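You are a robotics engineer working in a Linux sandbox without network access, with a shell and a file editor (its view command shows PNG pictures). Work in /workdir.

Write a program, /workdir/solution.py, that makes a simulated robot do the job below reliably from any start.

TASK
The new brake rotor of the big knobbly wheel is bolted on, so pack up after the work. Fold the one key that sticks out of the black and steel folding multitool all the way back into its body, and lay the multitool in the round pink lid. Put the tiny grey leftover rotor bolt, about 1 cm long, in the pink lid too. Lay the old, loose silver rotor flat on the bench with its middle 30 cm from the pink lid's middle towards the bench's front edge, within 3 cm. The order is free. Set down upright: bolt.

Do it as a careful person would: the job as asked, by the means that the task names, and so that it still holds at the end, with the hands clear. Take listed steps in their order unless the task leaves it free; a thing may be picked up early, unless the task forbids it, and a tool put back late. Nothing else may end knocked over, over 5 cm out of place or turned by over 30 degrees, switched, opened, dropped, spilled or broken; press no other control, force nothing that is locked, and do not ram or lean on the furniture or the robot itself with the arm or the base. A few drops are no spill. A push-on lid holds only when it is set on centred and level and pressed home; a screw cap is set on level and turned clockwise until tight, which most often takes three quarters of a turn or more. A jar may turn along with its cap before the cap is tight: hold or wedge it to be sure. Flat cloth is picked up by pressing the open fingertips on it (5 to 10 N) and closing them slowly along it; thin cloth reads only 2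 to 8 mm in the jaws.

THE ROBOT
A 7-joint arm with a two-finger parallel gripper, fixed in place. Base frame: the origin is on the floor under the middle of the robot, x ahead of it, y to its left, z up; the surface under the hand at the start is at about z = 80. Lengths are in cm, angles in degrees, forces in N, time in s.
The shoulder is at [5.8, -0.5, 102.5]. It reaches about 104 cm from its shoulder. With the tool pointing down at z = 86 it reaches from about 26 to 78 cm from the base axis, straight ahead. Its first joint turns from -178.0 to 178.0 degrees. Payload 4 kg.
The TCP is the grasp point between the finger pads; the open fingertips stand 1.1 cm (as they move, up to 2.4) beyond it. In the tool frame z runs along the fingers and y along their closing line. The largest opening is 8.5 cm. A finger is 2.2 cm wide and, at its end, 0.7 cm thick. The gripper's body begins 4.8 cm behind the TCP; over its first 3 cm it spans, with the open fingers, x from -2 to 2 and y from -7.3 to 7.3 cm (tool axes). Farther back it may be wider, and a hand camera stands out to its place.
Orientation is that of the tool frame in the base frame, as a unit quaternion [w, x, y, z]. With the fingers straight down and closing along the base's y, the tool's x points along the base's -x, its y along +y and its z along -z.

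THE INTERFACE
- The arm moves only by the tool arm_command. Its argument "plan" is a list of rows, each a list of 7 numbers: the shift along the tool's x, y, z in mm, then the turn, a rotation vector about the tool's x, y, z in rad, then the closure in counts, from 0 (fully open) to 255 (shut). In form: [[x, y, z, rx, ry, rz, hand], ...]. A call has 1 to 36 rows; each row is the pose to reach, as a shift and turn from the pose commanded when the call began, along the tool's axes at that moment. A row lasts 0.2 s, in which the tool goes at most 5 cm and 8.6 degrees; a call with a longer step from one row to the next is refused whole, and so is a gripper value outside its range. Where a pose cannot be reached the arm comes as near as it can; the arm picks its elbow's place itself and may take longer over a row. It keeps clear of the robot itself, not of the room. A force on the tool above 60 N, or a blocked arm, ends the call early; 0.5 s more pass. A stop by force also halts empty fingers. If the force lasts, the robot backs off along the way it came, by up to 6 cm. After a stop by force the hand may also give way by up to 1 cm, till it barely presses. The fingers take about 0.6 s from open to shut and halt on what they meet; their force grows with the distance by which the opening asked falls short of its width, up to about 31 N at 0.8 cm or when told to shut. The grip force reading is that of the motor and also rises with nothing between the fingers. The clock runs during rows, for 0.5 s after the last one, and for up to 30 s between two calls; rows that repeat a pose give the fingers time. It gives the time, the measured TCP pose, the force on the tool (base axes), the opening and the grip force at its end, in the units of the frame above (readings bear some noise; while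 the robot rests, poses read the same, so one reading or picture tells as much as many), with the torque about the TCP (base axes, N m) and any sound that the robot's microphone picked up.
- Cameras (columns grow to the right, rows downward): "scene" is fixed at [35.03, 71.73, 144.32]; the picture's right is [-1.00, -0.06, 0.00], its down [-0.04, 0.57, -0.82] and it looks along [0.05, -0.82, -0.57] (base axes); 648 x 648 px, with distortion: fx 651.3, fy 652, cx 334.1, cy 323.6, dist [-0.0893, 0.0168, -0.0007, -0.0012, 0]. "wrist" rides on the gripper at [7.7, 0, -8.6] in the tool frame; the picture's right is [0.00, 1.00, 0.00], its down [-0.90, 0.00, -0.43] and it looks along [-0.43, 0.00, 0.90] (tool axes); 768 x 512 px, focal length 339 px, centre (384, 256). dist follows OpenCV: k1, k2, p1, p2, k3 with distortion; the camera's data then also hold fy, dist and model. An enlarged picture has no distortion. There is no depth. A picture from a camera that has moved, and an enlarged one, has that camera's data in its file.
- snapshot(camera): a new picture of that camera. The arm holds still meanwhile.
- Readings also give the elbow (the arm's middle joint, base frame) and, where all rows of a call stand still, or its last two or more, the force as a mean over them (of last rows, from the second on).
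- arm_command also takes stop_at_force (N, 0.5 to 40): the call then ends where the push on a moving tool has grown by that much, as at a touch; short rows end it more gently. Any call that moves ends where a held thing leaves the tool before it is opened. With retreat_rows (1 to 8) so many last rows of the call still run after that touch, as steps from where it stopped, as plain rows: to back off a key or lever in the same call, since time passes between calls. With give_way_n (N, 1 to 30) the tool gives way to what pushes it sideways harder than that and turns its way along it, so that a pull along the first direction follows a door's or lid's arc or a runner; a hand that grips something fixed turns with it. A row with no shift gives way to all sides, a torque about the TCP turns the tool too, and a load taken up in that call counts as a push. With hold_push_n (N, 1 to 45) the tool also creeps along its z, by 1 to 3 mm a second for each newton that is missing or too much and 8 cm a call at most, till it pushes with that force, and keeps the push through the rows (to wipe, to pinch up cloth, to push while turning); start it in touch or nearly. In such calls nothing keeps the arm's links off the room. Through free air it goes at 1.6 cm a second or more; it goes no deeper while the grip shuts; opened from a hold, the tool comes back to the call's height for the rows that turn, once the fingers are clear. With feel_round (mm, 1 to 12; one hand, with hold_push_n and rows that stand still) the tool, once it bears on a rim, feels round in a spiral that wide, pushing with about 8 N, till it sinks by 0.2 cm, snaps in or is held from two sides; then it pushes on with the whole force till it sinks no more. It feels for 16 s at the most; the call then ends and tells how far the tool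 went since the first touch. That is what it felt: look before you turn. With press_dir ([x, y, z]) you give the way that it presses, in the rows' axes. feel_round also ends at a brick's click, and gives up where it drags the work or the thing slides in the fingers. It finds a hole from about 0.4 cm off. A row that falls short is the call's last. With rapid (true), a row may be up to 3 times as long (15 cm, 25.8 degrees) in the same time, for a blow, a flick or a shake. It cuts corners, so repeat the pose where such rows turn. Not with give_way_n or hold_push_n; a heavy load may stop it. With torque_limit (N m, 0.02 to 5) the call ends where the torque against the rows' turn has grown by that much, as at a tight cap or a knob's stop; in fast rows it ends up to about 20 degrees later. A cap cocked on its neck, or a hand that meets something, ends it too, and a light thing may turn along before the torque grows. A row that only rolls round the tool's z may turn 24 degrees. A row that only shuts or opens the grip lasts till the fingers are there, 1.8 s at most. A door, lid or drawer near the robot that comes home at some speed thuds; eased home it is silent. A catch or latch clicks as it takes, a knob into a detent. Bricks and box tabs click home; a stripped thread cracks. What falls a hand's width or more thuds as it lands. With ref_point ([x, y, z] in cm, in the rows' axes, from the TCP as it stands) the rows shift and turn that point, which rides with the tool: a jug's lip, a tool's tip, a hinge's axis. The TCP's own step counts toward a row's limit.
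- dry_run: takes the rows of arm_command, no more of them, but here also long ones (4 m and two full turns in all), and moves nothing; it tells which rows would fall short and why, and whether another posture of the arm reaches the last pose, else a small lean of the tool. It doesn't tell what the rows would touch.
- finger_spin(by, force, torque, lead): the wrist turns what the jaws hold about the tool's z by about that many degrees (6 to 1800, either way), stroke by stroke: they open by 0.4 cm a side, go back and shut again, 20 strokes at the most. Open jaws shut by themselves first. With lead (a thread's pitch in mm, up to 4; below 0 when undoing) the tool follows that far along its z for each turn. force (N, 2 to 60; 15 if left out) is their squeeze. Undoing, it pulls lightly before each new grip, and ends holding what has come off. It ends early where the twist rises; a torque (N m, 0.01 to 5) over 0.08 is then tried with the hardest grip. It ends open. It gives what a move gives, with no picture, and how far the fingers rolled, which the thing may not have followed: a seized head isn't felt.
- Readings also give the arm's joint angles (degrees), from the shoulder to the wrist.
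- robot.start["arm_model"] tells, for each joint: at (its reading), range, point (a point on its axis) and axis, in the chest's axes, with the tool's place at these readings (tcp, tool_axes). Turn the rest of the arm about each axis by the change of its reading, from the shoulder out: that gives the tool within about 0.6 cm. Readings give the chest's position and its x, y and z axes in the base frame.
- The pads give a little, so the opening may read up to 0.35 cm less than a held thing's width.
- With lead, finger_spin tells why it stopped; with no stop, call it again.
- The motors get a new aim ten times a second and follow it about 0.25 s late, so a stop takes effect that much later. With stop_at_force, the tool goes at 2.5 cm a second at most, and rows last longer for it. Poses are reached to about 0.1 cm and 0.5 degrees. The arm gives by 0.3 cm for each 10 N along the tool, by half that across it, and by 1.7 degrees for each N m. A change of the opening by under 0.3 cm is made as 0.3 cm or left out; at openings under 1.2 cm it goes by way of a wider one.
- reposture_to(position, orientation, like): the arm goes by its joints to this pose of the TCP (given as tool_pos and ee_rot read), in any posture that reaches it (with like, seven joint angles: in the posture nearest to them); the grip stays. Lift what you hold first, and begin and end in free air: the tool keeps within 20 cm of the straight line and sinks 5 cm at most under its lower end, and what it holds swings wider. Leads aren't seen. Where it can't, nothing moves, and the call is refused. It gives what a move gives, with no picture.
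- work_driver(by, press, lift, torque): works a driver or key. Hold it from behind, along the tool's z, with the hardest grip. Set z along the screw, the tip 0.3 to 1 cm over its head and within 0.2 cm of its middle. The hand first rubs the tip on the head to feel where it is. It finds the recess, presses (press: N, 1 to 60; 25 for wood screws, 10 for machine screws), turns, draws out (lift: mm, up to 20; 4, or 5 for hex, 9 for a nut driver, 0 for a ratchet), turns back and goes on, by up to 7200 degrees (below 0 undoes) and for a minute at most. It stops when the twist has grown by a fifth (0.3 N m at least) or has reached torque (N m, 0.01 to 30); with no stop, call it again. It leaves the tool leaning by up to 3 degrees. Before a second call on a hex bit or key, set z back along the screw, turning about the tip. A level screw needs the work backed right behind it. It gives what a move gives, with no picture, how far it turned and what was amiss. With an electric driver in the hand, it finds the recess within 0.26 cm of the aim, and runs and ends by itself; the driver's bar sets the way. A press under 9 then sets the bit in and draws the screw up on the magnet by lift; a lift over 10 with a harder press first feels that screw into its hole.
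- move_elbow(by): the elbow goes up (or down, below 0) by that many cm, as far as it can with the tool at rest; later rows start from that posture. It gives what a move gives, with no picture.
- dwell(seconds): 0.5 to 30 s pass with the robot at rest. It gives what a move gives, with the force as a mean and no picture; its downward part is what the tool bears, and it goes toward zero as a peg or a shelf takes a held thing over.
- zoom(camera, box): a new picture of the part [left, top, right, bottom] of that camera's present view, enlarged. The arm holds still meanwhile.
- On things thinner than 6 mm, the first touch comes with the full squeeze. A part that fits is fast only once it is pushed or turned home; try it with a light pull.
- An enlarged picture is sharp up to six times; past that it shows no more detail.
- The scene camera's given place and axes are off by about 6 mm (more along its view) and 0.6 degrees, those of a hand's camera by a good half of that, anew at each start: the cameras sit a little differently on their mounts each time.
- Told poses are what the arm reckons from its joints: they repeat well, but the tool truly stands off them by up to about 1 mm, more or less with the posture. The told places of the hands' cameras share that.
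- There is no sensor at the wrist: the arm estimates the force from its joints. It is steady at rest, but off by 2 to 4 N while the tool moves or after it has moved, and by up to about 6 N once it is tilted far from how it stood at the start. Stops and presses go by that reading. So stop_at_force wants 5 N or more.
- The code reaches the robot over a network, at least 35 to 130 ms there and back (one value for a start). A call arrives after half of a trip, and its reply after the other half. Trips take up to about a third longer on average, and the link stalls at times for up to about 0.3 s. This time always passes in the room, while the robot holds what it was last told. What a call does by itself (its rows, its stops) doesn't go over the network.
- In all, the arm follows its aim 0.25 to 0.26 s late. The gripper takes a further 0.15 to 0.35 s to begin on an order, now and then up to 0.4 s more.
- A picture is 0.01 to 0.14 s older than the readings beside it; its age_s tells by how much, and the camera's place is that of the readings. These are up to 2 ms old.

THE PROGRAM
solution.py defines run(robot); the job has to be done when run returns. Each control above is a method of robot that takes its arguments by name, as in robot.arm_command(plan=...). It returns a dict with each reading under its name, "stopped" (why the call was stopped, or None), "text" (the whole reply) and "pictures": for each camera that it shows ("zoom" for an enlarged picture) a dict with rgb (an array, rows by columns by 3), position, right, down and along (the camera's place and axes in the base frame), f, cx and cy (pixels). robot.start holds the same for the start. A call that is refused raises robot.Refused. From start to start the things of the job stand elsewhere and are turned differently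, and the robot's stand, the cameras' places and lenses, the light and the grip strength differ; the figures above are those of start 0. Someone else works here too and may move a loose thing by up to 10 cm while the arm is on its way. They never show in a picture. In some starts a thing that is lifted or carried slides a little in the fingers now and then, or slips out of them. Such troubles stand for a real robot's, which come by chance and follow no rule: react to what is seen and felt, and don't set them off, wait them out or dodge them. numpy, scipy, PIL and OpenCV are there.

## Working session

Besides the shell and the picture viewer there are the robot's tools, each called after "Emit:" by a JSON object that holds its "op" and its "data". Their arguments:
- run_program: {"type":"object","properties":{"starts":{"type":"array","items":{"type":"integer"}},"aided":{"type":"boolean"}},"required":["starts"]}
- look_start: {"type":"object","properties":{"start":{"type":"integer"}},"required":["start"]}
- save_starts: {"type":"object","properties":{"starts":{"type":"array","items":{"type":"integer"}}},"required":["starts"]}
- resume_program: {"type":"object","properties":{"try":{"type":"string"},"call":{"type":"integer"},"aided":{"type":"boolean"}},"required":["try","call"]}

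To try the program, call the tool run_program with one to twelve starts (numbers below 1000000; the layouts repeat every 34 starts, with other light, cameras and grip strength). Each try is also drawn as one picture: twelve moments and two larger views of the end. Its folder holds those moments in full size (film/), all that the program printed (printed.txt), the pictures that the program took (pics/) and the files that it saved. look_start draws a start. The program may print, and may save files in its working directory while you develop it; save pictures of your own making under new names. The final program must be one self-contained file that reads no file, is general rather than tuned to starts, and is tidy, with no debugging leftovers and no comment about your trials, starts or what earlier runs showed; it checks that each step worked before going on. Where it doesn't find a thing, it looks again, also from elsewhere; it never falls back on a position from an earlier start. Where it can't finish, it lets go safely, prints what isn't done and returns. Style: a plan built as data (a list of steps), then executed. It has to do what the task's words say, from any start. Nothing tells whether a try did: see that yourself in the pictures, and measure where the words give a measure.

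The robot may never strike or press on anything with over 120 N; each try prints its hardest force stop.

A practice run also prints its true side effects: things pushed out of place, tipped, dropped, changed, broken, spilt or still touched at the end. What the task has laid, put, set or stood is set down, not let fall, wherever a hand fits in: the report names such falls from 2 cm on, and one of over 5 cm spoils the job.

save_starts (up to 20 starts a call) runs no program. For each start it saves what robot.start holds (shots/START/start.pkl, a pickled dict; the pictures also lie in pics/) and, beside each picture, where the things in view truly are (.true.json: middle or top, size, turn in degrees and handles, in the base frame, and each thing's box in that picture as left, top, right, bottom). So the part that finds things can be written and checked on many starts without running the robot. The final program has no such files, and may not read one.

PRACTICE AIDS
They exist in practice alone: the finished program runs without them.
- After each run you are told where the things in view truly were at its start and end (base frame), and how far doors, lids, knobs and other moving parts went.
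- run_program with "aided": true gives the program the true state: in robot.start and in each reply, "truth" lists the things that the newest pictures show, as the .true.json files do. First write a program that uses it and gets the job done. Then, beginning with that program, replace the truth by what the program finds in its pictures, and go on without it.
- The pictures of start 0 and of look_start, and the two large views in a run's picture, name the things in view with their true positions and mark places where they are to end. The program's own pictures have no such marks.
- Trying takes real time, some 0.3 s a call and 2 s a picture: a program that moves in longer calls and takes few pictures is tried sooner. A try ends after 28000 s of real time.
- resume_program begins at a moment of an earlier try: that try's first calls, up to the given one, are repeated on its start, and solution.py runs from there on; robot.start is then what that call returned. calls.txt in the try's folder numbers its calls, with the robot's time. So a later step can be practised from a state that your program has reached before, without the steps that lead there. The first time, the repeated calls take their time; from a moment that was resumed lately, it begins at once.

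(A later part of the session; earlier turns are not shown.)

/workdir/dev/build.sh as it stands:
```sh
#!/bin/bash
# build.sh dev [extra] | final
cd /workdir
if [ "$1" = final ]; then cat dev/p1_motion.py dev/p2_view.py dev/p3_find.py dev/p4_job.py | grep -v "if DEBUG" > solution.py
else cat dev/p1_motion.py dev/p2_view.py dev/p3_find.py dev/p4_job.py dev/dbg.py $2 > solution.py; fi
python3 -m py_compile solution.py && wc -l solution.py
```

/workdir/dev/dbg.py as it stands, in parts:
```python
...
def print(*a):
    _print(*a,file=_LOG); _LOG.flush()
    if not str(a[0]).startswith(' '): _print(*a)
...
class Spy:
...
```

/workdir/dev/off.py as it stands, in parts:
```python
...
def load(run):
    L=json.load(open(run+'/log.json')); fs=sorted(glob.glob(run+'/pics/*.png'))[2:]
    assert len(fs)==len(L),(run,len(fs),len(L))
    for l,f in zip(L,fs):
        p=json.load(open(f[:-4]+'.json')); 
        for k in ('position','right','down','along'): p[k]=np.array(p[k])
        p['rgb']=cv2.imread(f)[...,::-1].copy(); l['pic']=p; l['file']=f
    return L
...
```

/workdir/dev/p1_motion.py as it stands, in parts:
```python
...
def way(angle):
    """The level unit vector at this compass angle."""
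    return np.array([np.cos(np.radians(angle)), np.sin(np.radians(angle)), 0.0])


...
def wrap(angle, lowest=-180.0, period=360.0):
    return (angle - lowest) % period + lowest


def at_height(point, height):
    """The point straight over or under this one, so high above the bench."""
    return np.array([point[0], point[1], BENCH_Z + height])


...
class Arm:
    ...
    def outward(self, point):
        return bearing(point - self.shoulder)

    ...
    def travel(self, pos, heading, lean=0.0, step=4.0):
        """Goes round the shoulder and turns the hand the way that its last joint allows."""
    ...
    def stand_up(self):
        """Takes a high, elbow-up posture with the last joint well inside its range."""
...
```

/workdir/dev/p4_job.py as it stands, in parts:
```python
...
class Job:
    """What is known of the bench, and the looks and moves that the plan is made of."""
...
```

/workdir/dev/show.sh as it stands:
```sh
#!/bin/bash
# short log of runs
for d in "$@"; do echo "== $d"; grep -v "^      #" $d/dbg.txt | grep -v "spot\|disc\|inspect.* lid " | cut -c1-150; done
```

```bash
cd /workdir; dev/show.sh runs/023_start11 | head -150
```

```text
== runs/023_start11
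  > look_round #0
  mount [ 0.13  0.41  0.21 -0.17] inward 45.0 edge 28.5
   bolt [52.81 10.18 80.  ] False 0.0 0.89
  inspect #18 bolt ([52.81, 10.18, 80.0], 0, False, False) err [-0.19 -0.12] lat -0.12 tilt 0
 X standing
   bolt [52.77  9.07 80.  ] True 266 0.93
  inspect #27 bolt ([52.77, 9.07, 80.0], 266, False, True) err [-0.13 -0.43] lat -0.44 tilt 74
 X lying twist -285 r 47
  > stand_bolt_up #27
  touch 0.08
  took 0.93 gf 28
  > carry #39
  touch 0.64
   bolt [50.09 19.73 80.  ] False 0.0 0.89
  inspect #52 bolt ([50.09, 19.73, 80.0], 0, False, False) err [-0.11 -0.07] lat -0.05 tilt 0
 X standing
   bolt [49.73 18.55 80.  ] True 251 0.9
  inspect #65 bolt ([49.73, 18.55, 80.0], 251, False, True) err [-0.27 -0.45] lat -0.40 tilt 74
 X lying twist -312 r 47
  > fetch_bolt #65
  touch -0.05
  took 1.12 gf 29
  > carry #76
  touch -0.05
   bolt [50.12 20.21 80.  ] True 334 0.92
  inspect #90 bolt ([50.12, 20.21, 80.0], 334, False, True) err [ 0.12 -0.29] lat -0.30 tilt 74
 X lying twist -230 r 48
  > stand_bolt_up #90
  touch 0.03
  took 0.93 gf 29
  > carry #100
  touch 0.65
   bolt [50.4  20.81 80.  ] True 75 0.95
  inspect #113 bolt ([50.4, 20.81, 80.0], 75, False, True) err [-0.1   0.21] lat 0.22 tilt 74
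 X lying twist -130 r 49
  > stand_bolt_up #113
  touch 0.06
  took 0.93 gf 29
  > carry #120
  touch 0.76
   bolt [50.05 19.91 80.  ] False 0.0 0.9
  inspect #133 bolt ([50.05, 19.91, 80.0], 0, False, False) err [-0.25 -0.19] lat -0.15 tilt 0
 X standing
   bolt [50.04 21.02 80.  ] True 88 0.96
  inspect #146 bolt ([50.04, 21.02, 80.0], 88, False, True) err [-0.26  0.12] lat 0.16 tilt 74
 X lying twist -117 r 48
  > stand_bolt_up #146
  touch -0.03
  took 0.93 gf 29
  > carry #157
  touch 0.67
   bolt [50.11 19.79 80.  ] False 0.0 0.9
  inspect #170 bolt ([50.11, 19.79, 80.0], 0, False, False) err [-0.19 -0.11] lat -0.08 tilt 0
 X standing
   bolt [52.02 20.02 80.  ] True 9 0.92
  inspect #183 bolt ([52.02, 20.02, 80.0], 9, False, True) err [ 0.02 -0.08] lat -0.08 tilt 74
 X lying twist -194 r 50
  > stand_bolt_up #183
  touch 0.07
  took 0.90 gf 29
  > carry #190
  touch 0.67
   bolt [52.78 21.03 80.  ] False 0.0 0.86
  inspect #203 bolt ([52.78, 21.03, 80.0], 0, False, False) err [-0.22 -0.17] lat -0.14 tilt 0
 X standing
   bolt [52.8  19.88 80.  ] True 268 0.94
  inspect #212 bolt ([52.8, 19.88, 80.0], 268, False, True) err [-0.2  -0.52] lat -0.48 tilt 74
 X lying twist -295 r 50
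  > stand_bolt_up #212
 X trouble the hand fell short by 0.5 cm (out of reach)
  > let_go #213
   bolt [52.78 19.9  80.  ] True 268 0.94
  inspect #217 bolt ([52.78, 19.9, 80.0], 268, False, True) err [-0.22 -0.5 ] lat -0.47 tilt 74
 X lying twist -295 r 50
  > stand_bolt_up #217
 X trouble the hand fell short by 0.5 cm (out of reach)
  > let_go #218
   bolt [52.76 19.88 80.  ] True 268 0.94
  inspect #222 bolt ([52.76, 19.88, 80.0], 268, False, True) err [-0.24 -0.52] lat -0.48 tilt 74
 X lying twist -295 r 50
  > fetch_bolt #222
  touch -0.03
 X trouble the fingers missed it and read 0.3 cm
  > let_go #234
   bolt [53.24 20.24 80.  ] True 263 0.93
  inspect #240 bolt ([53.24, 20.24, 80.0], 263, False, True) err [-0.26 -0.46] lat -0.42 tilt 74
 X lying twist -300 r 51
  > stand_bolt_up #240
 X trouble the hand fell short by 0.5 cm (out of reach)
  > let_go #241
   bolt [53.27 20.25 80.  ] True 261 0.93
  inspect #245 bolt ([53.27, 20.25, 80.0], 261, False, True) err [-0.23 -0.45] lat -0.42 tilt 74
 X lying twist -302 r 51
  > stand_bolt_up #245
 X trouble the hand fell short by 0.4 cm (out of reach)
  > let_go #246
   bolt [53.26 20.24 80.  ] True 261 0.93
  inspect #250 bolt ([53.26, 20.24, 80.0], 261, False, True) err [-0.24 -0.46] lat -0.42 tilt 74
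 X lying twist -302 r 51
  > stand_bolt_up #250
 X trouble the hand fell short by 0.4 cm (out of reach)
  > let_go #251
   bolt [53.28 20.25 80.  ] True 264 0.93
  inspect #255 bolt ([53.28, 20.25, 80.0], 264, False, True) err [-0.22 -0.45] lat -0.41 tilt 74
 X lying twist -299 r 51
  > stand_bolt_up #255
 X trouble the hand fell short by 0.6 cm (out of reach)
  > let_go #256
   bolt [53.25 20.26 80.  ] True 261 0.93
  inspect #260 bolt ([53.25, 20.26, 80.0], 261, False, True) err [-0.25 -0.44] lat -0.40 tilt 74
 X lying twist -302 r 51
  > fetch_bolt #260
  touch 0.03
 X trouble the fingers missed it and read 0.0 cm
  > let_go #267
   bolt [54.33 20.48 80.  ] True 257 0.92
  inspect #273 bolt ([54.33, 20.48, 80.0], 257, False, True) err [-0.37 -0.52] lat -0.46 tilt 74
 X lying twist -306 r 52
  > stand_bolt_up #273
 X trouble the hand fell short by 0.6 cm (out of reach)
  > let_go #274
   bolt [54.36 20.52 80.  ] True 257 0.92
  inspect #278 bolt ([54.36, 20.52, 80.0], 257, False, True) err [-0.34 -0.48] lat -0.43 tilt 74
 X lying twist -306 r 52
  > stand_bolt_up #278
 X trouble the hand fell short by 0.6 cm (out of reach)
  > let_go #279
   bolt [54.38 20.51 80.  ] True 257 0.91
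  inspect #283 bolt ([54.38, 20.51, 80.0], 257, False, True) err [-0.32 -0.49] lat -0.44 tilt 74
 X lying twist -306 r 52
  > stand_bolt_up #283
 X trouble the hand fell short by 0.6 cm (out of reach)
  > let_go #284
   bolt [54.34 20.52 80.  ] True 255 0.91
  inspect #288 bolt ([54.34, 20.52, 80.0], 255, False, True) err [-0.36 -0.48] lat -0.43 tilt 74
 X lying twist -308 r 52
  > stand_bolt_up #288
 X trouble the hand fell short by 0.6 cm (out of reach)
  > let_go #289
   bolt [54.42 20.53 80.  ] True 257 0.92
  inspect #293 bolt ([54.42, 20.53, 80.0], 257, False, True) err [-0.28 -0.47] lat -0.43 tilt 74
 X lying twist -306 r 52
  > fetch_bolt #293
  touch -0.06
 X trouble the fingers missed it and read 0.0 cm
  > let_go #304
   bolt [55.59 20.73 80.  ] True 291 0.95
  inspect #310 bolt ([55.59, 20.73, 80.0], 291, False, True) err [-0.11 -0.47] lat -0.45 tilt 74
 X lying twist -272 r 53
```

View /workdir/start0/pics/000_scene.png

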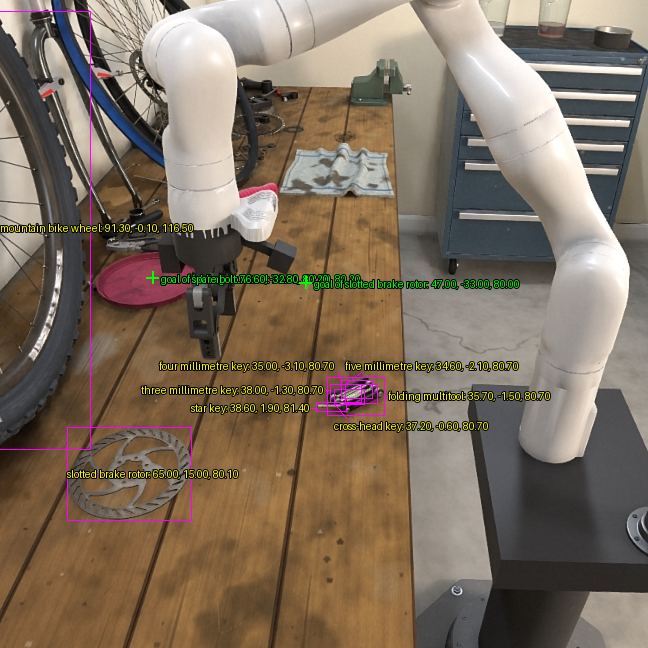

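```bash
cd /workdir; sed -n '/> stand_bolt_up #27/,/inspect #52/p' runs/023_start11/dbg.txt | cut -c1-200; sed -n '/> stand_bolt_up #90/,/inspect #113/p' runs/023_start11/dbg.txt | cut -c1-200; sed -n '/> stand_bolt_up #212/,/inspect #217/p' runs/023_start11/dbg.txt | cut -c1-200; ls runs/023_start11; python3 -c "
import pickle;d=pickle.load(open('shots/11/start.pkl','rb'));import pprint;pprint.pprint(d['arm_model'])"
```

```text
  > stand_bolt_up #27
      #28 t44 arm rows36  p[52.66, 8.52, 88.28] F[0.9, -0.5, 0.3] op8.51 gf0 
      #29 t45 arm rows3  p[52.73, 8.56, 87.92] F[-0.2, 0.5, 1.1] op8.51 gf0 
      #30 t47 arm rows2  p[52.72, 8.55, 87.97] F[0.0, 0.7, 0.8] op2.24 gf0 
      #31 t50 arm rows11 12 p[52.78, 8.43, 82.98] F[0.7, 0.8, 0.8] op2.24 gf0 
      #32 t50 arm rows1  p[52.67, 8.48, 82.94] F[2.4, -0.9, 0.7] op2.24 gf0 
      #33 t51 arm rows1  p[52.79, 8.47, 82.92] F[0.3, -0.7, -0.5] op2.24 gf0 
      #34 t52 arm rows1  p[52.67, 8.47, 83.05] F[0.1, -0.7, -1.3] op2.24 gf0 
      #35 t53 arm rows1  p[52.72, 8.47, 82.95] F[0.3, -0.4, 0.0] op2.24 gf0 
      #36 t57 arm rows21 9 p[52.75, 8.48, 82.43] F[0.3, -0.3, 1.5] op2.24 gf0 stopped in row 20: the force on the tool changed by as much as was ask
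      #37 t60 arm rows11 9 p[52.76, 8.48, 82.43] F[0.3, -0.7, 1.5] op2.24 gf0 stopped in row 9: the force on the tool changed by as much as was aske
  touch 0.08
      #38 t60 arm rows1  p[52.75, 8.47, 82.52] F[0.5, -0.9, -0.1] op2.24 gf0 
      #39 t62 arm rows2  p[52.72, 8.42, 82.49] F[1.1, 0.3, -0.8] op0.93 gf28 
  took 0.93 gf 28
  > carry #39
      #40 t64 arm rows7  p[52.73, 8.46, 84.83] F[0.0, -0.3, -1.8] op0.93 gf29 
      #41 t70 arm rows27  p[50.4, 18.13, 84.88] F[1.2, -1.3, -0.2] op0.93 gf29 
      #42 t72 arm rows11  p[50.37, 18.03, 84.46] F[0.3, -2.8, 0.4] op0.93 gf29 
      #43 t74 arm rows6 9 p[50.4, 18.09, 82.78] F[0.2, -2.0, 2.1] op0.93 gf29 
      #44 t77 arm rows24 9 p[50.37, 18.19, 82.62] F[0.0, -1.1, 3.5] op0.93 gf29 stopped in row 13: the force on the tool changed by as much as was ask
      #45 t80 arm rows21 9 p[50.36, 18.14, 82.69] F[-0.6, -1.9, 3.2] op0.93 gf29 stopped in row 9: the force on the tool changed by as much as was aske
  touch 0.64
      #46 t81 arm rows2  p[50.39, 18.11, 82.76] F[0.5, -1.1, 4.5] op2.21 gf0 
      #47 t83 arm rows6  p[50.38, 18.11, 84.13] F[0.3, -1.6, 0.4] op2.21 gf0 
      #48 t84 arm rows5  p[50.39, 18.08, 91.14] F[0.3, -2.1, -0.3] op2.21 gf0 
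      #49 t89 arm rows20  p[49.09, 19.76, 92.31] F[0.5, -1.2, 1.2] op2.21 gf0 
      #50 t90 arm rows2  p[49.1, 19.74, 92.33] F[0.4, -1.4, 1.3] op8.51 gf0 
   spot bolt [([50.2, 19.8], 0.66), ([46.5, 14.4], 0.27), ([49.3, 16.3], 0.18)]
   bolt [50.09 19.73 80.  ] False 0.0 0.89
  inspect #52 bolt ([50.09, 19.73, 80.0], 0, False, False) err [-0.11 -0.07] lat -0.05 tilt 0
  > stand_bolt_up #273
      #274 t553 arm rows36  p[53.52, 19.86, 89.06] F[1.1, -0.5, 0.0] op8.51 gf0 
 X trouble the hand fell short by 0.6 cm (out of reach)
  > let_go #274
      #275 t554 arm rows3  p[53.4, 19.67, 92.0] F[1.2, -0.6, -2.7] op8.51 gf0 
      #276 t561 arm rows31  p[53.35, 20.51, 92.32] F[-0.3, -1.0, 0.3] op8.51 gf0 
   spot bolt [([54.3, 20.7], 0.56), ([49.5, 16.3], 0.22)]
   bolt [54.36 20.52 80.  ] True 257 0.92
  inspect #278 bolt ([54.36, 20.52, 80.0], 257, False, True) err [-0.34 -0.48] lat -0.43 tilt 74
 X lying twist -306 r 52
  > stand_bolt_up #278
      #279 t569 arm rows36  p[53.82, 19.9, 89.11] F[-0.1, 0.8, -1.5] op8.51 gf0 
 X trouble the hand fell short by 0.6 cm (out of reach)
  > let_go #279
      #280 t570 arm rows3  p[53.7, 19.84, 91.98] F[0.1, -0.9, -0.6] op8.51 gf0 
      #281 t577 arm rows31  p[53.31, 20.54, 92.38] F[-0.7, -1.4, 1.0] op8.51 gf0 
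   spot bolt [([54.4, 20.7], 0.58), ([49.6, 16.4], 0.22)]
   bolt [54.38 20.51 80.  ] True 257 0.91
  inspect #283 bolt ([54.38, 20.51, 80.0], 257, False, True) err [-0.32 -0.49] lat -0.44 tilt 74
 X lying twist -306 r 52
  > stand_bolt_up #283
      #284 t584 arm rows36  p[53.92, 19.95, 89.13] F[0.8, -0.9, 0.8] op8.51 gf0 
 X trouble the hand fell short by 0.6 cm (out of reach)
  > let_go #284
      #285 t586 arm rows3  p[53.73, 19.81, 91.97] F[0.5, -1.3, -2.3] op8.51 gf0 
      #286 t592 arm rows31  p[53.43, 20.53, 92.4] F[-0.4, -0.4, -0.2] op8.51 gf0 
   spot bolt [([54.3, 20.7], 0.57), ([49.5, 16.3], 0.21)]
   bolt [54.34 20.52 80.  ] True 255 0.91
  inspect #288 bolt ([54.34, 20.52, 80.0], 255, False, True) err [-0.36 -0.48] lat -0.43 tilt 74
 X lying twist -308 r 52
  > stand_bolt_up #288
      #289 t600 arm rows36  p[53.84, 19.99, 89.13] F[0.2, 0.1, 0.1] op8.51 gf0 
 X trouble the hand fell short by 0.6 cm (out of reach)
  > let_go #289
      #290 t601 arm rows3  p[53.77, 19.8, 91.96] F[1.2, -0.9, -1.1] op8.51 gf0 
      #291 t608 arm rows31  p[53.26, 20.56, 92.44] F[0.1, -0.6, -0.4] op8.51 gf0 
   spot bolt [([54.2, 20.7], 0.57), ([49.6, 16.4], 0.21)]
   bolt [54.42 20.53 80.  ] True 257 0.92
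  inspect #293 bolt ([54.42, 20.53, 80.0], 257, False, True) err [-0.28 -0.47] lat -0.43 tilt 74
 X lying twist -306 r 52
  > fetch_bolt #293
      #294 t615 arm rows30  p[54.09, 20.95, 88.2] F[-0.6, 0.5, 1.2] op8.51 gf0 
      #295 t617 arm rows2  p[54.1, 20.95, 88.18] F[-0.6, 0.4, 1.5] op2.21 gf0 
      #296 t620 arm rows11 12 p[53.86, 20.92, 83.11] F[-1.0, -0.3, 0.7] op2.21 gf0 
      #297 t620 arm rows1  p[54.02, 20.99, 83.23] F[-0.3, 0.0, 0.8] op2.21 gf0 
      #298 t621 arm rows1  p[53.97, 20.79, 83.12] F[-0.8, 0.2, -0.3] op2.21 gf0 
      #299 t622 arm rows1  p[53.96, 21.04, 83.15] F[-0.7, -1.1, 0.7] op2.21 gf0 
      #300 t623 arm rows1  p[53.99, 20.91, 83.25] F[-0.4, 1.1, 0.7] op2.21 gf0 
      #301 t628 arm rows21 9 p[54.0, 20.96, 82.58] F[-0.3, 0.0, 2.0] op2.21 gf0 stopped in row 21: the force on the tool changed by as much as was ask
      #302 t630 arm rows10 9 p[54.01, 20.9, 82.59] F[-0.5, -0.2, 2.1] op2.21 gf0 stopped in row 10: the force on the tool changed by as much as was ask
  touch -0.06
      #303 t631 arm rows1  p[54.03, 20.89, 82.69] F[-0.5, -0.1, 0.2] op2.21 gf0 
      #304 t632 arm rows2  p[54.03, 20.89, 82.68] F[-1.4, -0.1, 2.0] op0.00 gf24 
 X trouble the fingers missed it and read 0.0 cm
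  > let_go #304
      #305 t634 arm rows2  p[54.03, 20.89, 82.69] F[-1.3, -0.2, 1.9] op1.28 gf0 
      #306 t636 arm rows10  p[54.04, 20.89, 91.98] F[-1.4, -0.3, 0.7] op1.28 gf0 
      #307 t643 arm rows30  p[53.25, 20.43, 92.3] F[0.2, -0.9, -0.6] op1.28 gf0 
      #308 t645 arm rows2  p[53.27, 20.43, 92.3] F[-0.3, -1.0, -0.3] op8.51 gf0 
   spot bolt [([55.4, 20.9], 0.5), ([49.5, 16.4], 0.21)]
   bolt [55.59 20.73 80.  ] True 291 0.95
  inspect #310 bolt ([55.59, 20.73, 80.0], 291, False, True) err [-0.11 -0.47] lat -0.45 tilt 74
 X lying twist -272 r 53
  > stand_bolt_up #310
      #311 t652 arm rows36  p[55.25, 20.12, 88.68] F[0.9, -0.3, -1.7] op8.51 gf0 
 X trouble the hand fell short by 0.8 cm (out of reach)
  > let_go #311
      #312 t654 arm rows4  p[55.15, 19.89, 92.01] F[0.0, -0.3, -2.3] op8.51 gf0 
      #313 t661 arm rows31  p[54.58, 20.84, 92.43] F[0.3, -1.3, 1.2] op8.51 gf0 
   spot bolt [([55.5, 20.8], 0.5), ([49.6, 16.3], 0.22)]
   bolt [55.61 20.72 80.  ] True 291 0.95
  inspect #315 bolt ([55.61, 20.72, 80.0], 291, False, True) err [-0.09 -0.48] lat -0.46 tilt 74
 X lying twist -272 r 53
  > stand_bolt_up #315
      #316 t668 arm rows36  p[55.56, 20.25, 88.66] F[-0.2, -0.6, -1.4] op8.51 gf0 
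 X trouble the hand fell short by 0.6 cm (out of reach)
  > let_go #316
      #317 t670 arm rows4  p[55.44, 20.11, 92.04] F[0.4, -0.1, -2.0] op8.51 gf0 
      #318 t676 arm rows31  p[54.66, 20.75, 92.39] F[-1.1, -1.4, 0.9] op8.51 gf0 
   spot bolt [([55.4, 20.8], 0.51), ([49.7, 16.3], 0.22)]
   bolt [55.63 20.74 80.  ] True 291 0.95
  inspect #320 bolt ([55.63, 20.74, 80.0], 291, False, True) err [-0.07 -0.46] lat -0.45 tilt 74
 X lying twist -272 r 53
  > stand_bolt_up #320
      #321 t684 arm rows36  p[55.55, 20.18, 88.7] F[0.0, 0.1, -0.7] op8.51 gf0 
 X trouble the hand fell short by 0.7 cm (out of reach)
  > let_go #321
      #322 t686 arm rows4  p[55.39, 20.05, 91.98] F[0.1, -0.8, -3.1] op8.51 gf0 
      #323 t692 arm rows31  p[54.56, 20.79, 92.36] F[-1.2, -0.6, -0.3] op8.51 gf0 
   spot bolt [([55.5, 20.9], 0.49), ([49.7, 16.4], 0.22)]
   bolt [55.63 20.73 80.  ] True 291 0.95
  inspect #325 bolt ([55.63, 20.73, 80.0], 291, False, True) err [-0.07 -0.47] lat -0.46 tilt 74
 X lying twist -272 r 53
  > stand_bolt_up #325
      #326 t700 arm rows36  p[55.68, 20.24, 88.76] F[0.7, 0.4, -0.4] op8.51 gf0 
 X trouble the hand fell short by 0.7 cm (out of reach)
  > let_go #326
      #327 t701 arm rows4  p[55.55, 20.1, 92.01] F[0.3, 0.0, -2.2] op8.51 gf0 
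      #328 t708 arm rows31  p[54.62, 20.77, 92.42] F[0.5, -1.0, 0.7] op8.51 gf0 
   spot bolt [([55.4, 20.8], 0.51), ([49.7, 16.3], 0.22)]
   bolt [55.62 20.69 80.  ] True 293 0.95
  inspect #330 bolt ([55.62, 20.69, 80.0], 293, False, True) err [-0.08 -0.51] lat -0.49 tilt 74
 X lying twist -269 r 53
  > fetch_bolt #330
      #331 t714 arm rows25  p[54.93, 20.78, 88.08] F[0.2, -1.5, 1.6] op8.51 gf0 
      #332 t716 arm rows2  p[54.98, 20.79, 88.11] F[0.0, -1.3, 1.8] op2.21 gf0 
      #333 t718 arm rows10 12 p[55.03, 20.67, 83.14] F[0.1, -1.0, 1.2] op2.21 gf0 
      #334 t719 arm rows1  p[55.0, 20.82, 83.13] F[-0.2, -0.8, 1.2] op2.21 gf0 
      #335 t720 arm rows1  p[54.99, 20.77, 83.21] F[0.0, -1.6, 1.4] op2.21 gf0 
      #336 t725 arm rows21 9 p[54.97, 20.73, 82.6] F[-1.2, -1.1, 3.4] op2.21 gf0 stopped in row 21: the force on the tool changed by as much as was ask
      #337 t728 arm rows10 9 p[55.04, 20.81, 82.6] F[-1.1, -0.9, 2.9] op2.21 gf0 stopped in row 10: the force on the tool changed by as much as was ask
  touch -0.01
      #338 t729 arm rows1  p[54.95, 20.71, 82.59] F[-0.5, -1.1, 1.4] op2.21 gf0 
      #339 t730 arm rows2  p[55.0, 20.76, 82.64] F[-0.4, -1.4, 3.2] op0.32 gf24 
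 X trouble the fingers missed it and read 0.3 cm
  > let_go #339
      #340 t731 arm rows2  p[55.0, 20.76, 82.64] F[-0.4, -1.2, 1.5] op1.60 gf0 
      #341 t734 arm rows10  p[55.01, 20.81, 92.04] F[0.1, -1.8, 0.0] op1.60 gf0 
      #342 t739 arm rows25  p[54.52, 20.5, 92.31] F[-0.6, 0.7, 0.8] op1.60 gf0 
      #343 t741 arm rows2  p[54.52, 20.48, 92.32] F[-0.5, 0.2, 0.7] op8.51 gf0 
   spot bolt [([55.7, 21.4], 0.53), ([49.7, 16.3], 0.22)]
   bolt [55.88 21.16 80.  ] True 287 0.95
  inspect #345 bolt ([55.88, 21.16, 80.0], 287, False, True) err [-0.12 -0.44] lat -0.43 tilt 74
 X lying twist -276 r 54
  > stand_bolt_up #345
      #346 t749 arm rows36  p[55.7, 20.54, 88.77] F[0.1, -0.9, -0.7] op8.51 gf0 
 X trouble the hand fell short by 0.6 cm (out of reach)
  > let_go #346
      #347 t750 arm rows4  p[55.54, 20.34, 91.97] F[0.6, -0.4, -0.2] op8.51 gf0 
      #348 t757 arm rows31  p[54.89, 21.19, 92.46] F[-0.6, -1.0, 0.4] op8.51 gf0 
   spot bolt [([55.7, 21.4], 0.5), ([49.7, 16.3], 0.22), ([60.9, 7.9], 0.19)]
   bolt [55.85 21.17 80.  ] True 287 0.95
  inspect #350 bolt ([55.85, 21.17, 80.0], 287, False, True) err [-0.15 -0.43] lat -0.40 tilt 74
 X lying twist -276 r 54
  > stand_bolt_up #350
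      #351 t765 arm rows36  p[55.76, 20.65, 88.77] F[-1.0, 0.1, -1.0] op8.51 gf0 
 X trouble the hand fell short by 0.6 cm (out of reach)
  > let_go #351
      #352 t766 arm rows4  p[55.6, 20.53, 91.95] F[0.0, 0.1, -2.2] op8.51 gf0 
      #353 t773 arm rows31  p[54.88, 21.15, 92.41] F[0.0, -0.1, 0.5] op8.51 gf0 
   spot bolt [([55.7, 21.3], 0.52), ([49.7, 16.3], 0.22)]
   bolt [55.87 21.18 80.  ] True 289 0.95
  inspect #355 bolt ([55.87, 21.18, 80.0], 289, False, True) err [-0.13 -0.42] lat -0.40 tilt 74
 X lying twist -274 r 54
  > stand_bolt_up #355
      #356 t781 arm rows36  p[55.7, 20.72, 88.8] F[0.5, -0.9, -0.7] op8.51 gf0 
 X trouble the hand fell short by 0.7 cm (out of reach)
  > let_go #356
      #357 t782 arm rows4  p[55.56, 20.59, 92.0] F[-0.2, 0.7, -2.3] op8.51 gf0 
      #358 t789 arm rows31  p[54.86, 21.18, 92.41] F[-0.7, -0.6, 0.6] op8.51 gf0 
   spot bolt [([55.6, 21.3], 0.5), ([49.7, 16.3], 0.22)]
   bolt [55.86 21.15 80.  ] True 287 0.95
  inspect #360 bolt ([55.86, 21.15, 80.0], 287, False, True) err [-0.14 -0.45] lat -0.43 tilt 74
 X lying twist -276 r 54
  > stand_bolt_up #360
      #361 t797 arm rows36  p[55.73, 20.67, 88.84] F[-0.1, 0.4, -0.6] op8.51 gf0 
 X trouble the hand fell short by 0.7 cm (out of reach)
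  > let_go #361
      #362 t798 arm rows4  p[55.57, 20.59, 91.94] F[-0.4, -0.2, -1.5] op8.51 gf0 
      #363 t805 arm rows31  p[54.9, 21.15, 92.41] F[-0.9, 0.4, 1.4] op8.51 gf0 
   spot bolt [([55.6, 21.4], 0.52), ([49.7, 16.3], 0.22)]
   bolt [55.85 21.15 80.  ] True 287 0.95
  inspect #365 bolt ([55.85, 21.15, 80.0], 287, False, True) err [-0.15 -0.45] lat -0.43 tilt 74
 X lying twist -276 r 54
  > fetch_bolt #365
      #366 t812 arm rows26  p[55.24, 21.21, 88.18] F[-0.6, -1.8, -0.1] op8.51 gf0 
      #367 t814 arm rows2  p[55.2, 21.24, 88.18] F[-0.5, -1.2, 0.0] op2.24 gf0 
      #368 t816 arm rows11 12 p[55.36, 21.28, 83.16] F[-1.0, -0.8, 1.4] op2.24 gf0 
      #369 t817 arm rows1  p[55.21, 21.35, 83.17] F[-1.0, -0.6, 1.2] op2.24 gf0 
      #370 t818 arm rows1  p[55.23, 21.27, 83.15] F[-1.5, 0.1, 1.0] op2.24 gf0 
      #371 t822 arm rows21 9 p[55.24, 21.25, 82.59] F[-1.0, -1.9, 2.1] op2.24 gf0 stopped in row 20: the force on the tool changed by as much as was ask
      #372 t825 arm rows10 9 p[55.23, 21.25, 82.59] F[-1.9, -1.4, 2.2] op2.24 gf0 stopped in row 10: the force on the tool changed by as much as was ask
  touch 0.04
      #373 t826 arm rows1  p[55.25, 21.24, 82.66] F[-1.1, -1.2, 0.7] op2.24 gf0 
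      #374 t827 arm rows2  p[55.25, 21.23, 82.78] F[-1.1, -0.8, 2.9] op0.32 gf24 
 X trouble the fingers missed it and read 0.3 cm
  > let_go #374
      #375 t829 arm rows2  p[55.24, 21.24, 82.65] F[0.1, -1.5, 1.0] op1.60 gf0 
      #376 t831 arm rows10  p[55.25, 21.25, 92.02] F[-1.5, -0.2, -0.1] op1.60 gf0 
      #377 t837 arm rows26  p[54.75, 21.02, 92.36] F[0.4, -0.1, 0.5] op1.60 gf0 
      #378 t839 arm rows2  p[54.74, 21.0, 92.36] F[0.4, -0.1, 0.5] op8.48 gf0 
   spot bolt [([56.0, 21.7], 0.54), ([49.7, 16.3], 0.22)]
   bolt [56.15 21.58 80.  ] True 281 0.95
  inspect #380 bolt ([56.15, 21.58, 80.0], 281, False, True) err [-0.15 -0.52] lat -0.49 tilt 74
 X lying twist -282 r 54
  > stand_bolt_up #380
      #381 t847 arm rows36  p[55.87, 21.09, 88.88] F[0.0, -0.1, 0.2] op8.48 gf0 
 X trouble the hand fell short by 0.6 cm (out of reach)
  > let_go #381
      #382 t848 arm rows4  p[55.66, 20.86, 91.99] F[0.4, 0.1, -2.5] op8.51 gf0 
      #383 t855 arm rows30  p[55.18, 21.67, 92.38] F[0.3, 0.5, 0.6] op8.48 gf0 
   spot bolt [([55.9, 21.8], 0.52), ([49.5, 16.3], 0.34)]
   bolt [56.13 21.58 80.  ] True 281 0.95
  inspect #385 bolt ([56.13, 21.58, 80.0], 281, False, True) err [-0.17 -0.52] lat -0.49 tilt 74
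 X lying twist -282 r 54
  > stand_bolt_up #385
      #386 t862 arm rows36  p[55.99, 21.0, 88.88] F[0.9, 0.5, 0.4] op8.48 gf0 
 X trouble the hand fell short by 0.6 cm (out of reach)
  > let_go #386
      #387 t864 arm rows4  p[55.86, 20.84, 92.04] F[0.8, -0.8, -1.2] op8.51 gf0 
      #388 t870 arm rows30  p[55.07, 21.57, 92.3] F[0.4, -0.3, -0.3] op8.48 gf0 
   spot bolt [([56.0, 21.8], 0.51), ([49.5, 16.3], 0.24)]
   bolt [56.14 21.54 80.  ] True 279 0.95
  inspect #390 bolt ([56.14, 21.54, 80.0], 279, False, True) err [-0.16 -0.56] lat -0.53 tilt 74
 X lying twist -284 r 54
  > stand_bolt_up #390
      #391 t878 arm rows36  p[55.99, 20.98, 88.92] F[0.9, 0.0, -0.2] op8.48 gf0 
 X trouble the hand fell short by 0.6 cm (out of reach)
  > let_go #391
      #392 t879 arm rows4  p[55.78, 20.9, 92.06] F[-0.3, 1.6, -2.3] op8.51 gf0 
      #393 t886 arm rows30  p[55.14, 21.58, 92.4] F[0.9, -0.1, 1.2] op8.48 gf0 
   spot bolt [([56.0, 21.8], 0.53), ([49.5, 16.3], 0.32)]
   bolt [56.11 21.57 80.  ] True 281 0.95
  inspect #395 bolt ([56.11, 21.57, 80.0], 281, False, True) err [-0.19 -0.53] lat -0.49 tilt 74
 X lying twist -282 r 54
  > stand_bolt_up #395
      #396 t894 arm rows36  p[55.92, 21.1, 88.91] F[0.8, 0.4, -0.1] op8.48 gf0 
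 X trouble the hand fell short by 0.6 cm (out of reach)
  > let_go #396
      #397 t895 arm rows4  p[55.82, 20.94, 91.96] F[0.4, -0.5, -1.4] op8.51 gf0 
      #398 t902 arm rows30  p[55.1, 21.7, 92.42] F[-0.2, -0.9, 1.5] op8.48 gf0 
   spot bolt [([56.0, 21.7], 0.52), ([49.5, 16.3], 0.32)]
   bolt [56.14 21.58 80.  ] True 281 0.95
  inspect #400 bolt ([56.14, 21.58, 80.0], 281, False, True) err [-0.16 -0.52] lat -0.49 tilt 74
 X lying twist -282 r 54
  > fetch_bolt #400
      #401 t908 arm rows27  p[55.57, 21.68, 88.18] F[-0.7, 0.3, 1.3] op8.48 gf0 
      #402 t910 arm rows2  p[55.6, 21.67, 88.18] F[-0.3, -0.7, 0.5] op2.18 gf0 
      #403 t913 arm rows11 12 p[55.56, 21.74, 83.12] F[-0.2, -0.7, 2.7] op2.18 gf0 
      #404 t913 arm rows1  p[55.54, 21.79, 83.14] F[-1.2, 0.2, 1.8] op2.18 gf0 
      #405 t918 arm rows21 9 p[55.58, 21.84, 82.56] F[-1.5, -0.9, 9.4] op2.18 gf0 
      #406 t919 arm rows1  p[55.56, 21.84, 82.58] F[-1.1, -0.8, 2.3] op2.18 gf0 
  touch 0.04
      #407 t920 arm rows1  p[55.56, 21.82, 82.68] F[-0.3, -0.7, 0.1] op2.18 gf0 
      #408 t921 arm rows2  p[55.63, 21.88, 82.7] F[-0.5, -0.5, -1.0] op0.00 gf24 
 X trouble the fingers missed it and read 0.0 cm
  > let_go #408
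      #409 t922 arm rows2  p[55.63, 21.89, 82.7] F[-0.5, -0.6, -1.1] op1.28 gf0 
      #410 t925 arm rows10  p[55.58, 21.83, 91.97] F[-0.8, -0.4, -0.5] op1.28 gf0 
      #411 t931 arm rows27  p[55.05, 21.39, 92.33] F[-1.4, -0.5, -0.7] op1.28 gf0 
      #412 t933 arm rows2  p[55.06, 21.38, 92.38] F[-1.0, -0.4, -0.9] op8.51 gf0 
   spot bolt [([49.4, 16.3], 0.29), ([61.1, 22.3], 0.28)]
      #414 t934 arm rows3  p[48.22, 16.26, 92.25] F[0.1, 1.0, 0.5] op8.51 gf0 
   bolt [49.1  16.05 80.  ] True 185 0.58
      #417 t936 arm rows4  p[60.02, 22.01, 92.33] F[-1.2, -0.2, 0.3] op8.51 gf0 
   bolt [61.41 22.39 80.  ] True 39 0.89
  inspect #419 bolt ([61.41, 22.39, 80.0], 39, False, True) err [0.01 0.09] lat 0.09 tilt 74
 X lying twist -163 r 59
  > stand_bolt_up #419
      #420 t942 arm rows22  p[61.84, 22.81, 88.05] F[0.9, 0.0, 0.2] op8.51 gf0 
      #421 t943 arm rows2  p[61.85, 22.79, 88.03] F[1.1, 0.1, 0.1] op2.21 gf0 
      #422 t946 arm rows11 12 p[61.88, 22.79, 82.92] F[0.4, -1.0, 0.7] op2.21 gf0 
      #423 t947 arm rows1  p[61.89, 22.78, 82.96] F[0.4, -0.9, 0.7] op2.21 gf0 
      #424 t952 arm rows21 9 p[61.9, 22.77, 82.4] F[-1.6, -1.7, 7.0] op2.21 gf0 
      #425 t952 arm rows1  p[61.9, 22.78, 82.41] F[0.3, -1.0, 1.0] op2.21 gf0 
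  touch 0.05
      #426 t953 arm rows1  p[61.9, 22.78, 82.51] F[0.7, -0.5, -0.3] op2.21 gf0 
      #427 t954 arm rows2  p[61.91, 22.79, 82.52] F[0.7, -0.5, -0.4] op0.93 gf29 
  took 0.93 gf 29
  > carry #427
      #428 t956 arm rows7  p[61.86, 22.75, 84.99] F[0.1, -1.9, -1.1] op0.93 gf29 
      #429 t958 arm rows8  p[55.85, 20.53, 84.99] F[1.0, 1.0, -1.1] op0.93 gf29 
      #430 t961 arm rows11  p[55.94, 20.45, 84.43] F[-0.4, -0.5, 0.1] op0.93 gf29 
      #431 t963 arm rows6 9 p[55.88, 20.48, 82.75] F[-0.3, -0.8, 3.0] op0.93 gf28 
      #432 t966 arm rows23 9 p[55.91, 20.53, 82.63] F[-0.7, -1.8, 2.7] op0.93 gf29 stopped in row 14: the force on the tool changed by as much as was ask
      #433 t969 arm rows21 9 p[55.86, 20.54, 82.68] F[-0.5, -1.4, 2.2] op0.93 gf29 stopped in row 10: the force on the tool changed by as much as was ask
  touch 0.63
      #434 t970 arm rows2  p[55.88, 20.47, 82.76] F[0.0, -1.7, 3.9] op2.21 gf0 
      #435 t972 arm rows6  p[55.92, 20.45, 84.16] F[-0.5, -2.3, -1.5] op2.21 gf0 
      #436 t973 arm rows5  p[55.85, 20.42, 91.09] F[0.2, -2.6, 0.1] op2.21 gf0 
  > stand_bolt_up #90
      #91 t163 arm rows31  p[50.75, 19.85, 87.93] F[0.0, -0.3, -0.1] op8.51 gf0 
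      #92 t165 arm rows2  p[50.72, 19.95, 87.92] F[-0.3, 0.9, 0.5] op2.18 gf0 
      #93 t167 arm rows10 12 p[50.63, 19.91, 82.93] F[0.2, 0.3, 1.4] op2.18 gf0 
      #94 t168 arm rows1  p[50.63, 19.91, 82.94] F[0.4, 0.2, 1.1] op2.18 gf0 
      #95 t169 arm rows1  p[50.72, 19.97, 83.07] F[0.3, 0.2, -0.7] op2.18 gf0 
      #96 t170 arm rows1  p[50.64, 19.94, 82.96] F[0.2, -0.4, -1.1] op2.18 gf0 
      #97 t174 arm rows21 9 p[50.6, 19.91, 82.41] F[1.3, 0.7, 1.3] op2.18 gf0 stopped in row 18: the force on the tool changed by as much as was ask
      #98 t177 arm rows11 9 p[50.62, 19.99, 82.39] F[-0.1, -0.1, 1.1] op2.18 gf0 stopped in row 11: the force on the tool changed by as much as was ask
  touch 0.03
      #99 t178 arm rows1  p[50.64, 19.91, 82.4] F[0.0, 0.2, 0.1] op2.21 gf0 
      #100 t179 arm rows2  p[50.64, 19.91, 82.41] F[0.1, 0.3, 0.4] op0.93 gf29 
  took 0.93 gf 29
  > carry #100
      #101 t181 arm rows7  p[50.62, 19.96, 84.86] F[0.0, 0.6, -1.6] op0.93 gf29 
      #102 t185 arm rows18  p[50.44, 18.09, 84.82] F[0.1, 1.4, 0.0] op0.93 gf29 
      #103 t188 arm rows11  p[50.51, 18.16, 84.44] F[0.8, -1.8, 1.3] op0.93 gf29 
      #104 t189 arm rows6 9 p[50.43, 18.17, 82.74] F[-0.7, -1.6, 5.0] op0.93 gf29 
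      #105 t193 arm rows25 9 p[50.44, 18.15, 82.63] F[0.2, -0.5, 2.5] op0.93 gf29 stopped in row 13: the force on the tool changed by as much as was ask
      #106 t196 arm rows22 9 p[50.44, 18.13, 82.63] F[-1.6, 0.5, 3.6] op0.93 gf29 stopped in row 12: the force on the tool changed by as much as was ask
  touch 0.65
      #107 t197 arm rows2  p[50.42, 18.1, 82.72] F[1.4, 0.4, 5.9] op2.27 gf0 
      #108 t199 arm rows6  p[50.35, 18.04, 84.04] F[0.6, -1.7, 0.4] op2.27 gf0 
      #109 t200 arm rows5  p[50.41, 18.0, 91.04] F[-0.5, -2.7, -0.5] op2.27 gf0 
      #110 t205 arm rows20  p[49.15, 19.66, 92.34] F[-0.6, -0.5, -0.7] op2.27 gf0 
      #111 t207 arm rows2  p[49.2, 19.67, 92.39] F[-0.4, 0.0, 1.0] op8.51 gf0 
   spot bolt [([50.3, 20.6], 0.5), ([46.4, 14.4], 0.27), ([49.3, 16.2], 0.18)]
   bolt [50.4  20.81 80.  ] True 75 0.95
  inspect #113 bolt ([50.4, 20.81, 80.0], 75, False, True) err [-0.1   0.21] lat 0.22 tilt 74
  > stand_bolt_up #212
      #213 t389 arm rows36  p[52.4, 19.48, 88.95] F[0.0, -0.4, -1.0] op8.51 gf0 
 X trouble the hand fell short by 0.5 cm (out of reach)
  > let_go #213
      #214 t390 arm rows4  p[52.27, 19.38, 91.95] F[0.1, -1.8, -0.5] op8.51 gf0 
      #215 t397 arm rows31  p[51.8, 19.93, 92.37] F[-0.4, -0.8, 0.8] op8.51 gf0 
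   spot bolt [([52.7, 20.1], 0.54), ([46.6, 14.5], 0.28), ([49.4, 16.3], 0.2)]
   bolt [52.78 19.9  80.  ] True 268 0.94
  inspect #217 bolt ([52.78, 19.9, 80.0], 268, False, True) err [-0.22 -0.5 ] lat -0.47 tilt 74
calls.txt
dbg.txt
film
film.png
log.json
pics
printed.txt
solution.py
{'at': [128.81, -41.61, 87.1, 96.19, 41.69, 87.15, 134.68],
 'axis': [[0.0, 0.0, 1.0],
          [-0.7792, -0.6267, 0.0],
          [-0.4162, 0.5175, -0.7476],
          [-0.5074, 0.5501, 0.6633],
          [-0.7053, -0.7074, 0.0471],
          [-0.7082, 0.706, -0.0015],
          [-0.0029, -0.0008, 1.0]],
 'point': [[6.0, 0.0, -12.84],
           [6.42, 0.34, 0.0],
           [15.67, -10.15, 15.73],
           [24.1, -20.69, 31.88],
           [38.48, -5.59, 31.32],
           [45.94, 1.91, 30.82],
           [45.98, 1.94, 14.08]],
 'range': [[-175.0, 175.0],
           [-126.0, 126.0],
           [-175.0, 175.0],
           [2.0, 145.0],
           [-175.0, 175.0],
           [-117.0, 117.0],
           [-175.0, 175.0]],
 'slides': [False, False, False, False, False, False, False],
 'tcp': [46.02, 1.95, -0.13],
 'tool_axes': [[-1.0, 0.004, -0.0029],
               [0.004, 1.0, 0.0008],
               [0.0029, 0.0008, -1.0]]}
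```

```bash
cd /workdir; cat > dev/x6.py <<'EOF'

def run(robot):
    robot=Spy(robot); job=Job(robot); arm=job.arm; arm.stand_up()
    a=arm.outward(arm.pos)
    for r in (52,40,64):
      for tw in (-15,-260,-15,-320,-180,-15,15,-90):
        p=at_height(arm.shoulder+r*way(a),14); t=robot.t
        try: arm.travel(p,a+tw); s='ok'
        except Trouble as e: s=str(e)
        print(' X r',r,'tw',tw,'got %.1f lean %.1f roll %.1f'%(wrap(arm.heading-a,-330),arm.lean,np.degrees(arm.axes[2,1])),(arm.pos-p).round(2),np.round(arm.joints).astype(int).tolist(),'t %.0f'%(robot.t-t),s[:40], robot.last['text'][:150].replace('\n',' ') if s!='ok' else '')
EOF
dev/build.sh dev dev/x6.py
```

```text
952 solution.py
```

Emit:
{"op": "run_program", "data": {"starts": [11], "aided": true}}

```text
start 11: the program ran to its end; ended at 130 s after 29 calls; force stops 0; side effects: none; picture: runs/024_start11/film.png
truly, at the start (base frame, cm): star key middle [39.5, 33.5, 81.4], turned to 152.0 degrees (shut 0.0, open 180.0); folding multitool middle [35.9, 30.9, 80.7], turned 25.0 degrees; pink lid top [73.8, 34.5, 80.2], turned -45.0 degrees; spare bolt middle [53.0, 10.3, 80.5], turned -71.0 degrees; slotted brake rotor middle [32.6, 59.2, 80.1], turned -39.0 degrees; front bench boards top [28.3, 35.4, 80.0], turned -45.0 degrees; three millimetre key middle [38.2, 30.5, 80.7], turned to -0.0 degrees (shut 0.0, open 180.0); four millimetre key middle [34.8, 29.5, 80.7], turned to -0.0 degrees (shut 0.0, open 180.0); cross-head key middle [37.6, 31.4, 80.7], turned to -0.0 degrees (shut 0.0, open 180.0); five millimetre key middle [34.6, 30.6, 80.7], turned to -0.0 degrees (shut 0.0, open 180.0)
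truly, at the end (base frame, cm): star key middle [39.5, 33.5, 81.4], turned to 152.0 degrees (shut 0.0, open 180.0); folding multitool middle [35.9, 30.9, 80.7], turned 25.0 degrees; pink lid top [73.8, 34.5, 80.2], turned -45.0 degrees; slotted brake rotor middle [32.6, 59.2, 80.1], turned -39.0 degrees; front bench boards top [28.3, 35.4, 80.0], turned -45.0 degrees; pink rag middle [85.9, 5.4, 81.4], its own corners [[75.5, 16.2, 80.3], [91.5, -3.1, 80.3], [94.7, -6.0, 80.6], [89.3, 18.1, 80.5]], 38% lying open; chalk stub middle [94.6, 9.0, 80.5], turned -33.0 degrees; pliers handle middle [87.1, 27.1, 80.5], turned to 0.0 degrees (shut 0.0, open 32.0); headset top cap middle [92.5, 22.4, 80.3], turned -45.0 degrees; combination pliers middle [86.1, 28.5, 80.5], turned -128.0 degrees; yellow marking crayon middle [100.4, 11.1, 80.5], turned -170.0 degrees; long cap bolt middle [90.8, 27.4, 80.3], turned -122.0 degrees; pink tub lid middle [73.8, 34.5, 80.6], turned -45.0 degrees; eight millimetre spanner middle [102.8, 2.3, 80.3], turned -143.0 degrees; flat screwdriver middle [97.1, 23.8, 80.9], turned -77.0 degrees; headset ring middle [93.4, 26.9, 80.2], turned -45.0 degrees
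truly, parts that move: star key turns from 0 (shut) to 180 (open) degrees: 152 at the start, 152 to 152 on the way, 152 at the end; three millimetre key turns from 0 (shut) to 180 (open) degrees: -0 at the start, -0 to -0 on the way, -0 at the end; four millimetre key turns from 0 (shut) to 180 (open) degrees: -0 at the start, -0 to -0 on the way, -0 at the end; cross-head key turns from 0 (shut) to 180 (open) degrees: -0 at the start, -0 to -0 on the way, -0 at the end; five millimetre key turns from 0 (shut) to 180 (open) degrees: -0 at the start, -0 to -0 on the way, -0 at the end; pliers handle turns from 0 (shut) to 32 (open) degrees: 0 at the start, 0 to 0 on the way, 0 at the end
```

```bash
cd /workdir; grep " X " runs/024_start11/dbg.txt | cut -c1-300
```

```text
 X r 52 tw -15 got -15.0 lean -0.1 roll -0.0 [-0.02 -0.05  0.01] [-5, 35, -13, 79, 8, 67, 158] t 3 ok 
 X r 52 tw -260 got -260.4 lean -0.1 roll -0.1 [ 0.05  0.07 -0.07] [28, 39, 46, 80, -28, 72, -58] t 8 ok 
 X r 52 tw -15 got -14.8 lean 0.1 roll 0.1 [ 0.01 -0.1   0.13] [-6, 35, -15, 79, 9, 67, 158] t 8 ok 
 X r 52 tw -320 got -320.0 lean -0.0 roll -0.1 [-0.02  0.02  0.06] [34, 44, 60, 81, -38, 77, -111] t 10 ok 
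 X r 52 tw -180 got -179.7 lean 0.2 roll 0.2 [ 0.07 -0.08  0.01] [18, 35, 26, 80, -16, 69, 12] t 4 ok 
 X r 52 tw -15 got -15.3 lean 0.1 roll 0.4 [-0.01  0.04 -0.07] [-6, 35, -15, 79, 9, 67, 158] t 5 ok 
 X r 52 tw 15 got 14.9 lean 0.0 roll -0.5 [-0.02 -0.02  0.08] [-19, 40, -39, 78, 26, 71, 175] t 2 ok 
 X r 52 tw -90 got -89.9 lean -0.5 roll -0.2 [-0.01  0.04 -0.05] [-8, 36, -17, 79, 10, 68, 82] t 4 ok 
 X r 40 tw -15 got -15.0 lean 0.0 roll -0.3 [0.01 0.02 0.04] [-25, 25, -39, 102, 18, 60, 146] t 3 ok 
 X r 40 tw -260 got -260.1 lean 0.1 roll -0.2 [ 0.03 -0.03  0.  ] [14, 20, 16, 104, -7, 57, -74] t 8 ok 
 X r 40 tw -15 got -14.9 lean -0.2 roll -0.1 [-0.   -0.09 -0.05] [-26, 25, -40, 102, 18, 60, 147] t 8 ok 
 X r 40 tw -320 got -320.0 lean -0.1 roll -0.3 [-0.03 -0.05 -0.09] [24, 21, 29, 105, -11, 58, -128] t 10 ok 
 X r 40 tw -180 got -179.8 lean 0.2 roll 0.2 [0.06 0.02 0.06] [2, 20, -2, 103, 1, 57, -1] t 5 ok 
 X r 40 tw -15 got -15.0 lean -0.0 roll 0.3 [-0.08  0.   -0.01] [-26, 25, -40, 103, 18, 59, 147] t 5 ok 
 X r 40 tw 15 got 15.1 lean 0.1 roll 0.1 [ 0.04 -0.04  0.01] [-32, 28, -50, 102, 24, 61, 171] t 2 ok 
 X r 40 tw -90 got -90.5 lean 0.0 roll 0.0 [-0.    0.04 -0.01] [-16, 22, -25, 103, 11, 58, 78] t 4 ok 
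 X r 64 tw -15 got -14.5 lean 0.0 roll -0.3 [-0.    0.15 -0.05] [-8, 56, -37, 43, 30, 87, 152] t 3 ok 
 X r 64 tw -260 got -260.1 lean 0.4 roll -0.3 [-0.02 -0.07  0.09] [6, 52, 10, 45, -9, 84, -76] t 8 ok 
 X r 64 tw -15 got -15.2 lean -0.2 roll -0.1 [-0.02  0.   -0.07] [-8, 56, -35, 43, 29, 87, 152] t 8 ok 
 X r 64 tw -320 got -320.1 lean 0.2 roll -0.4 [-0.09  0.03 -0.06] [10, 52, 21, 46, -17, 84, -133] t 10 ok 
 X r 64 tw -180 got -22.6 lean -0.1 roll -0.0 [-0.08  0.11 -0.09] [24, 74, 107, 46, -90, 113, -176] t 4 the hand fell short by 0.2 cm (out of re time: 125.5 tool_pos: [70.28, 3.13, 93.91] ee_rot: [-0.001, 0.175, 0.985, 0.0] wrist_force: [1.4, -0.2, -0.6] ft_torque: [-0.03, 0.27, 0.19] opening: 
 X r 64 tw -15 got -14.6 lean -0.1 roll -0.0 [0.05 0.02 0.11] [24, 73, 103, 45, -86, 111, -168] t 1 ok 
 X r 64 tw 15 got 14.5 lean 0.2 roll 0.1 [-0.03 -0.03 -0.09] [24, 68, 90, 47, -74, 105, -139] t 2 ok 
 X r 64 tw -90 got -22.6 lean 0.4 roll -0.2 [-0.04 -0.03 -0.06] [24, 73, 103, 47, -85, 110, -175] t 2 the hand fell short by 0.1 cm (out of re time: 129.9 tool_pos: [70.32, 2.99, 93.94] ee_rot: [0.003, 0.175, 0.985, -0.002] wrist_force: [0.6, -0.4, 0.8] ft_torque: [-0.03, 0.22, 0.05] opening:
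```

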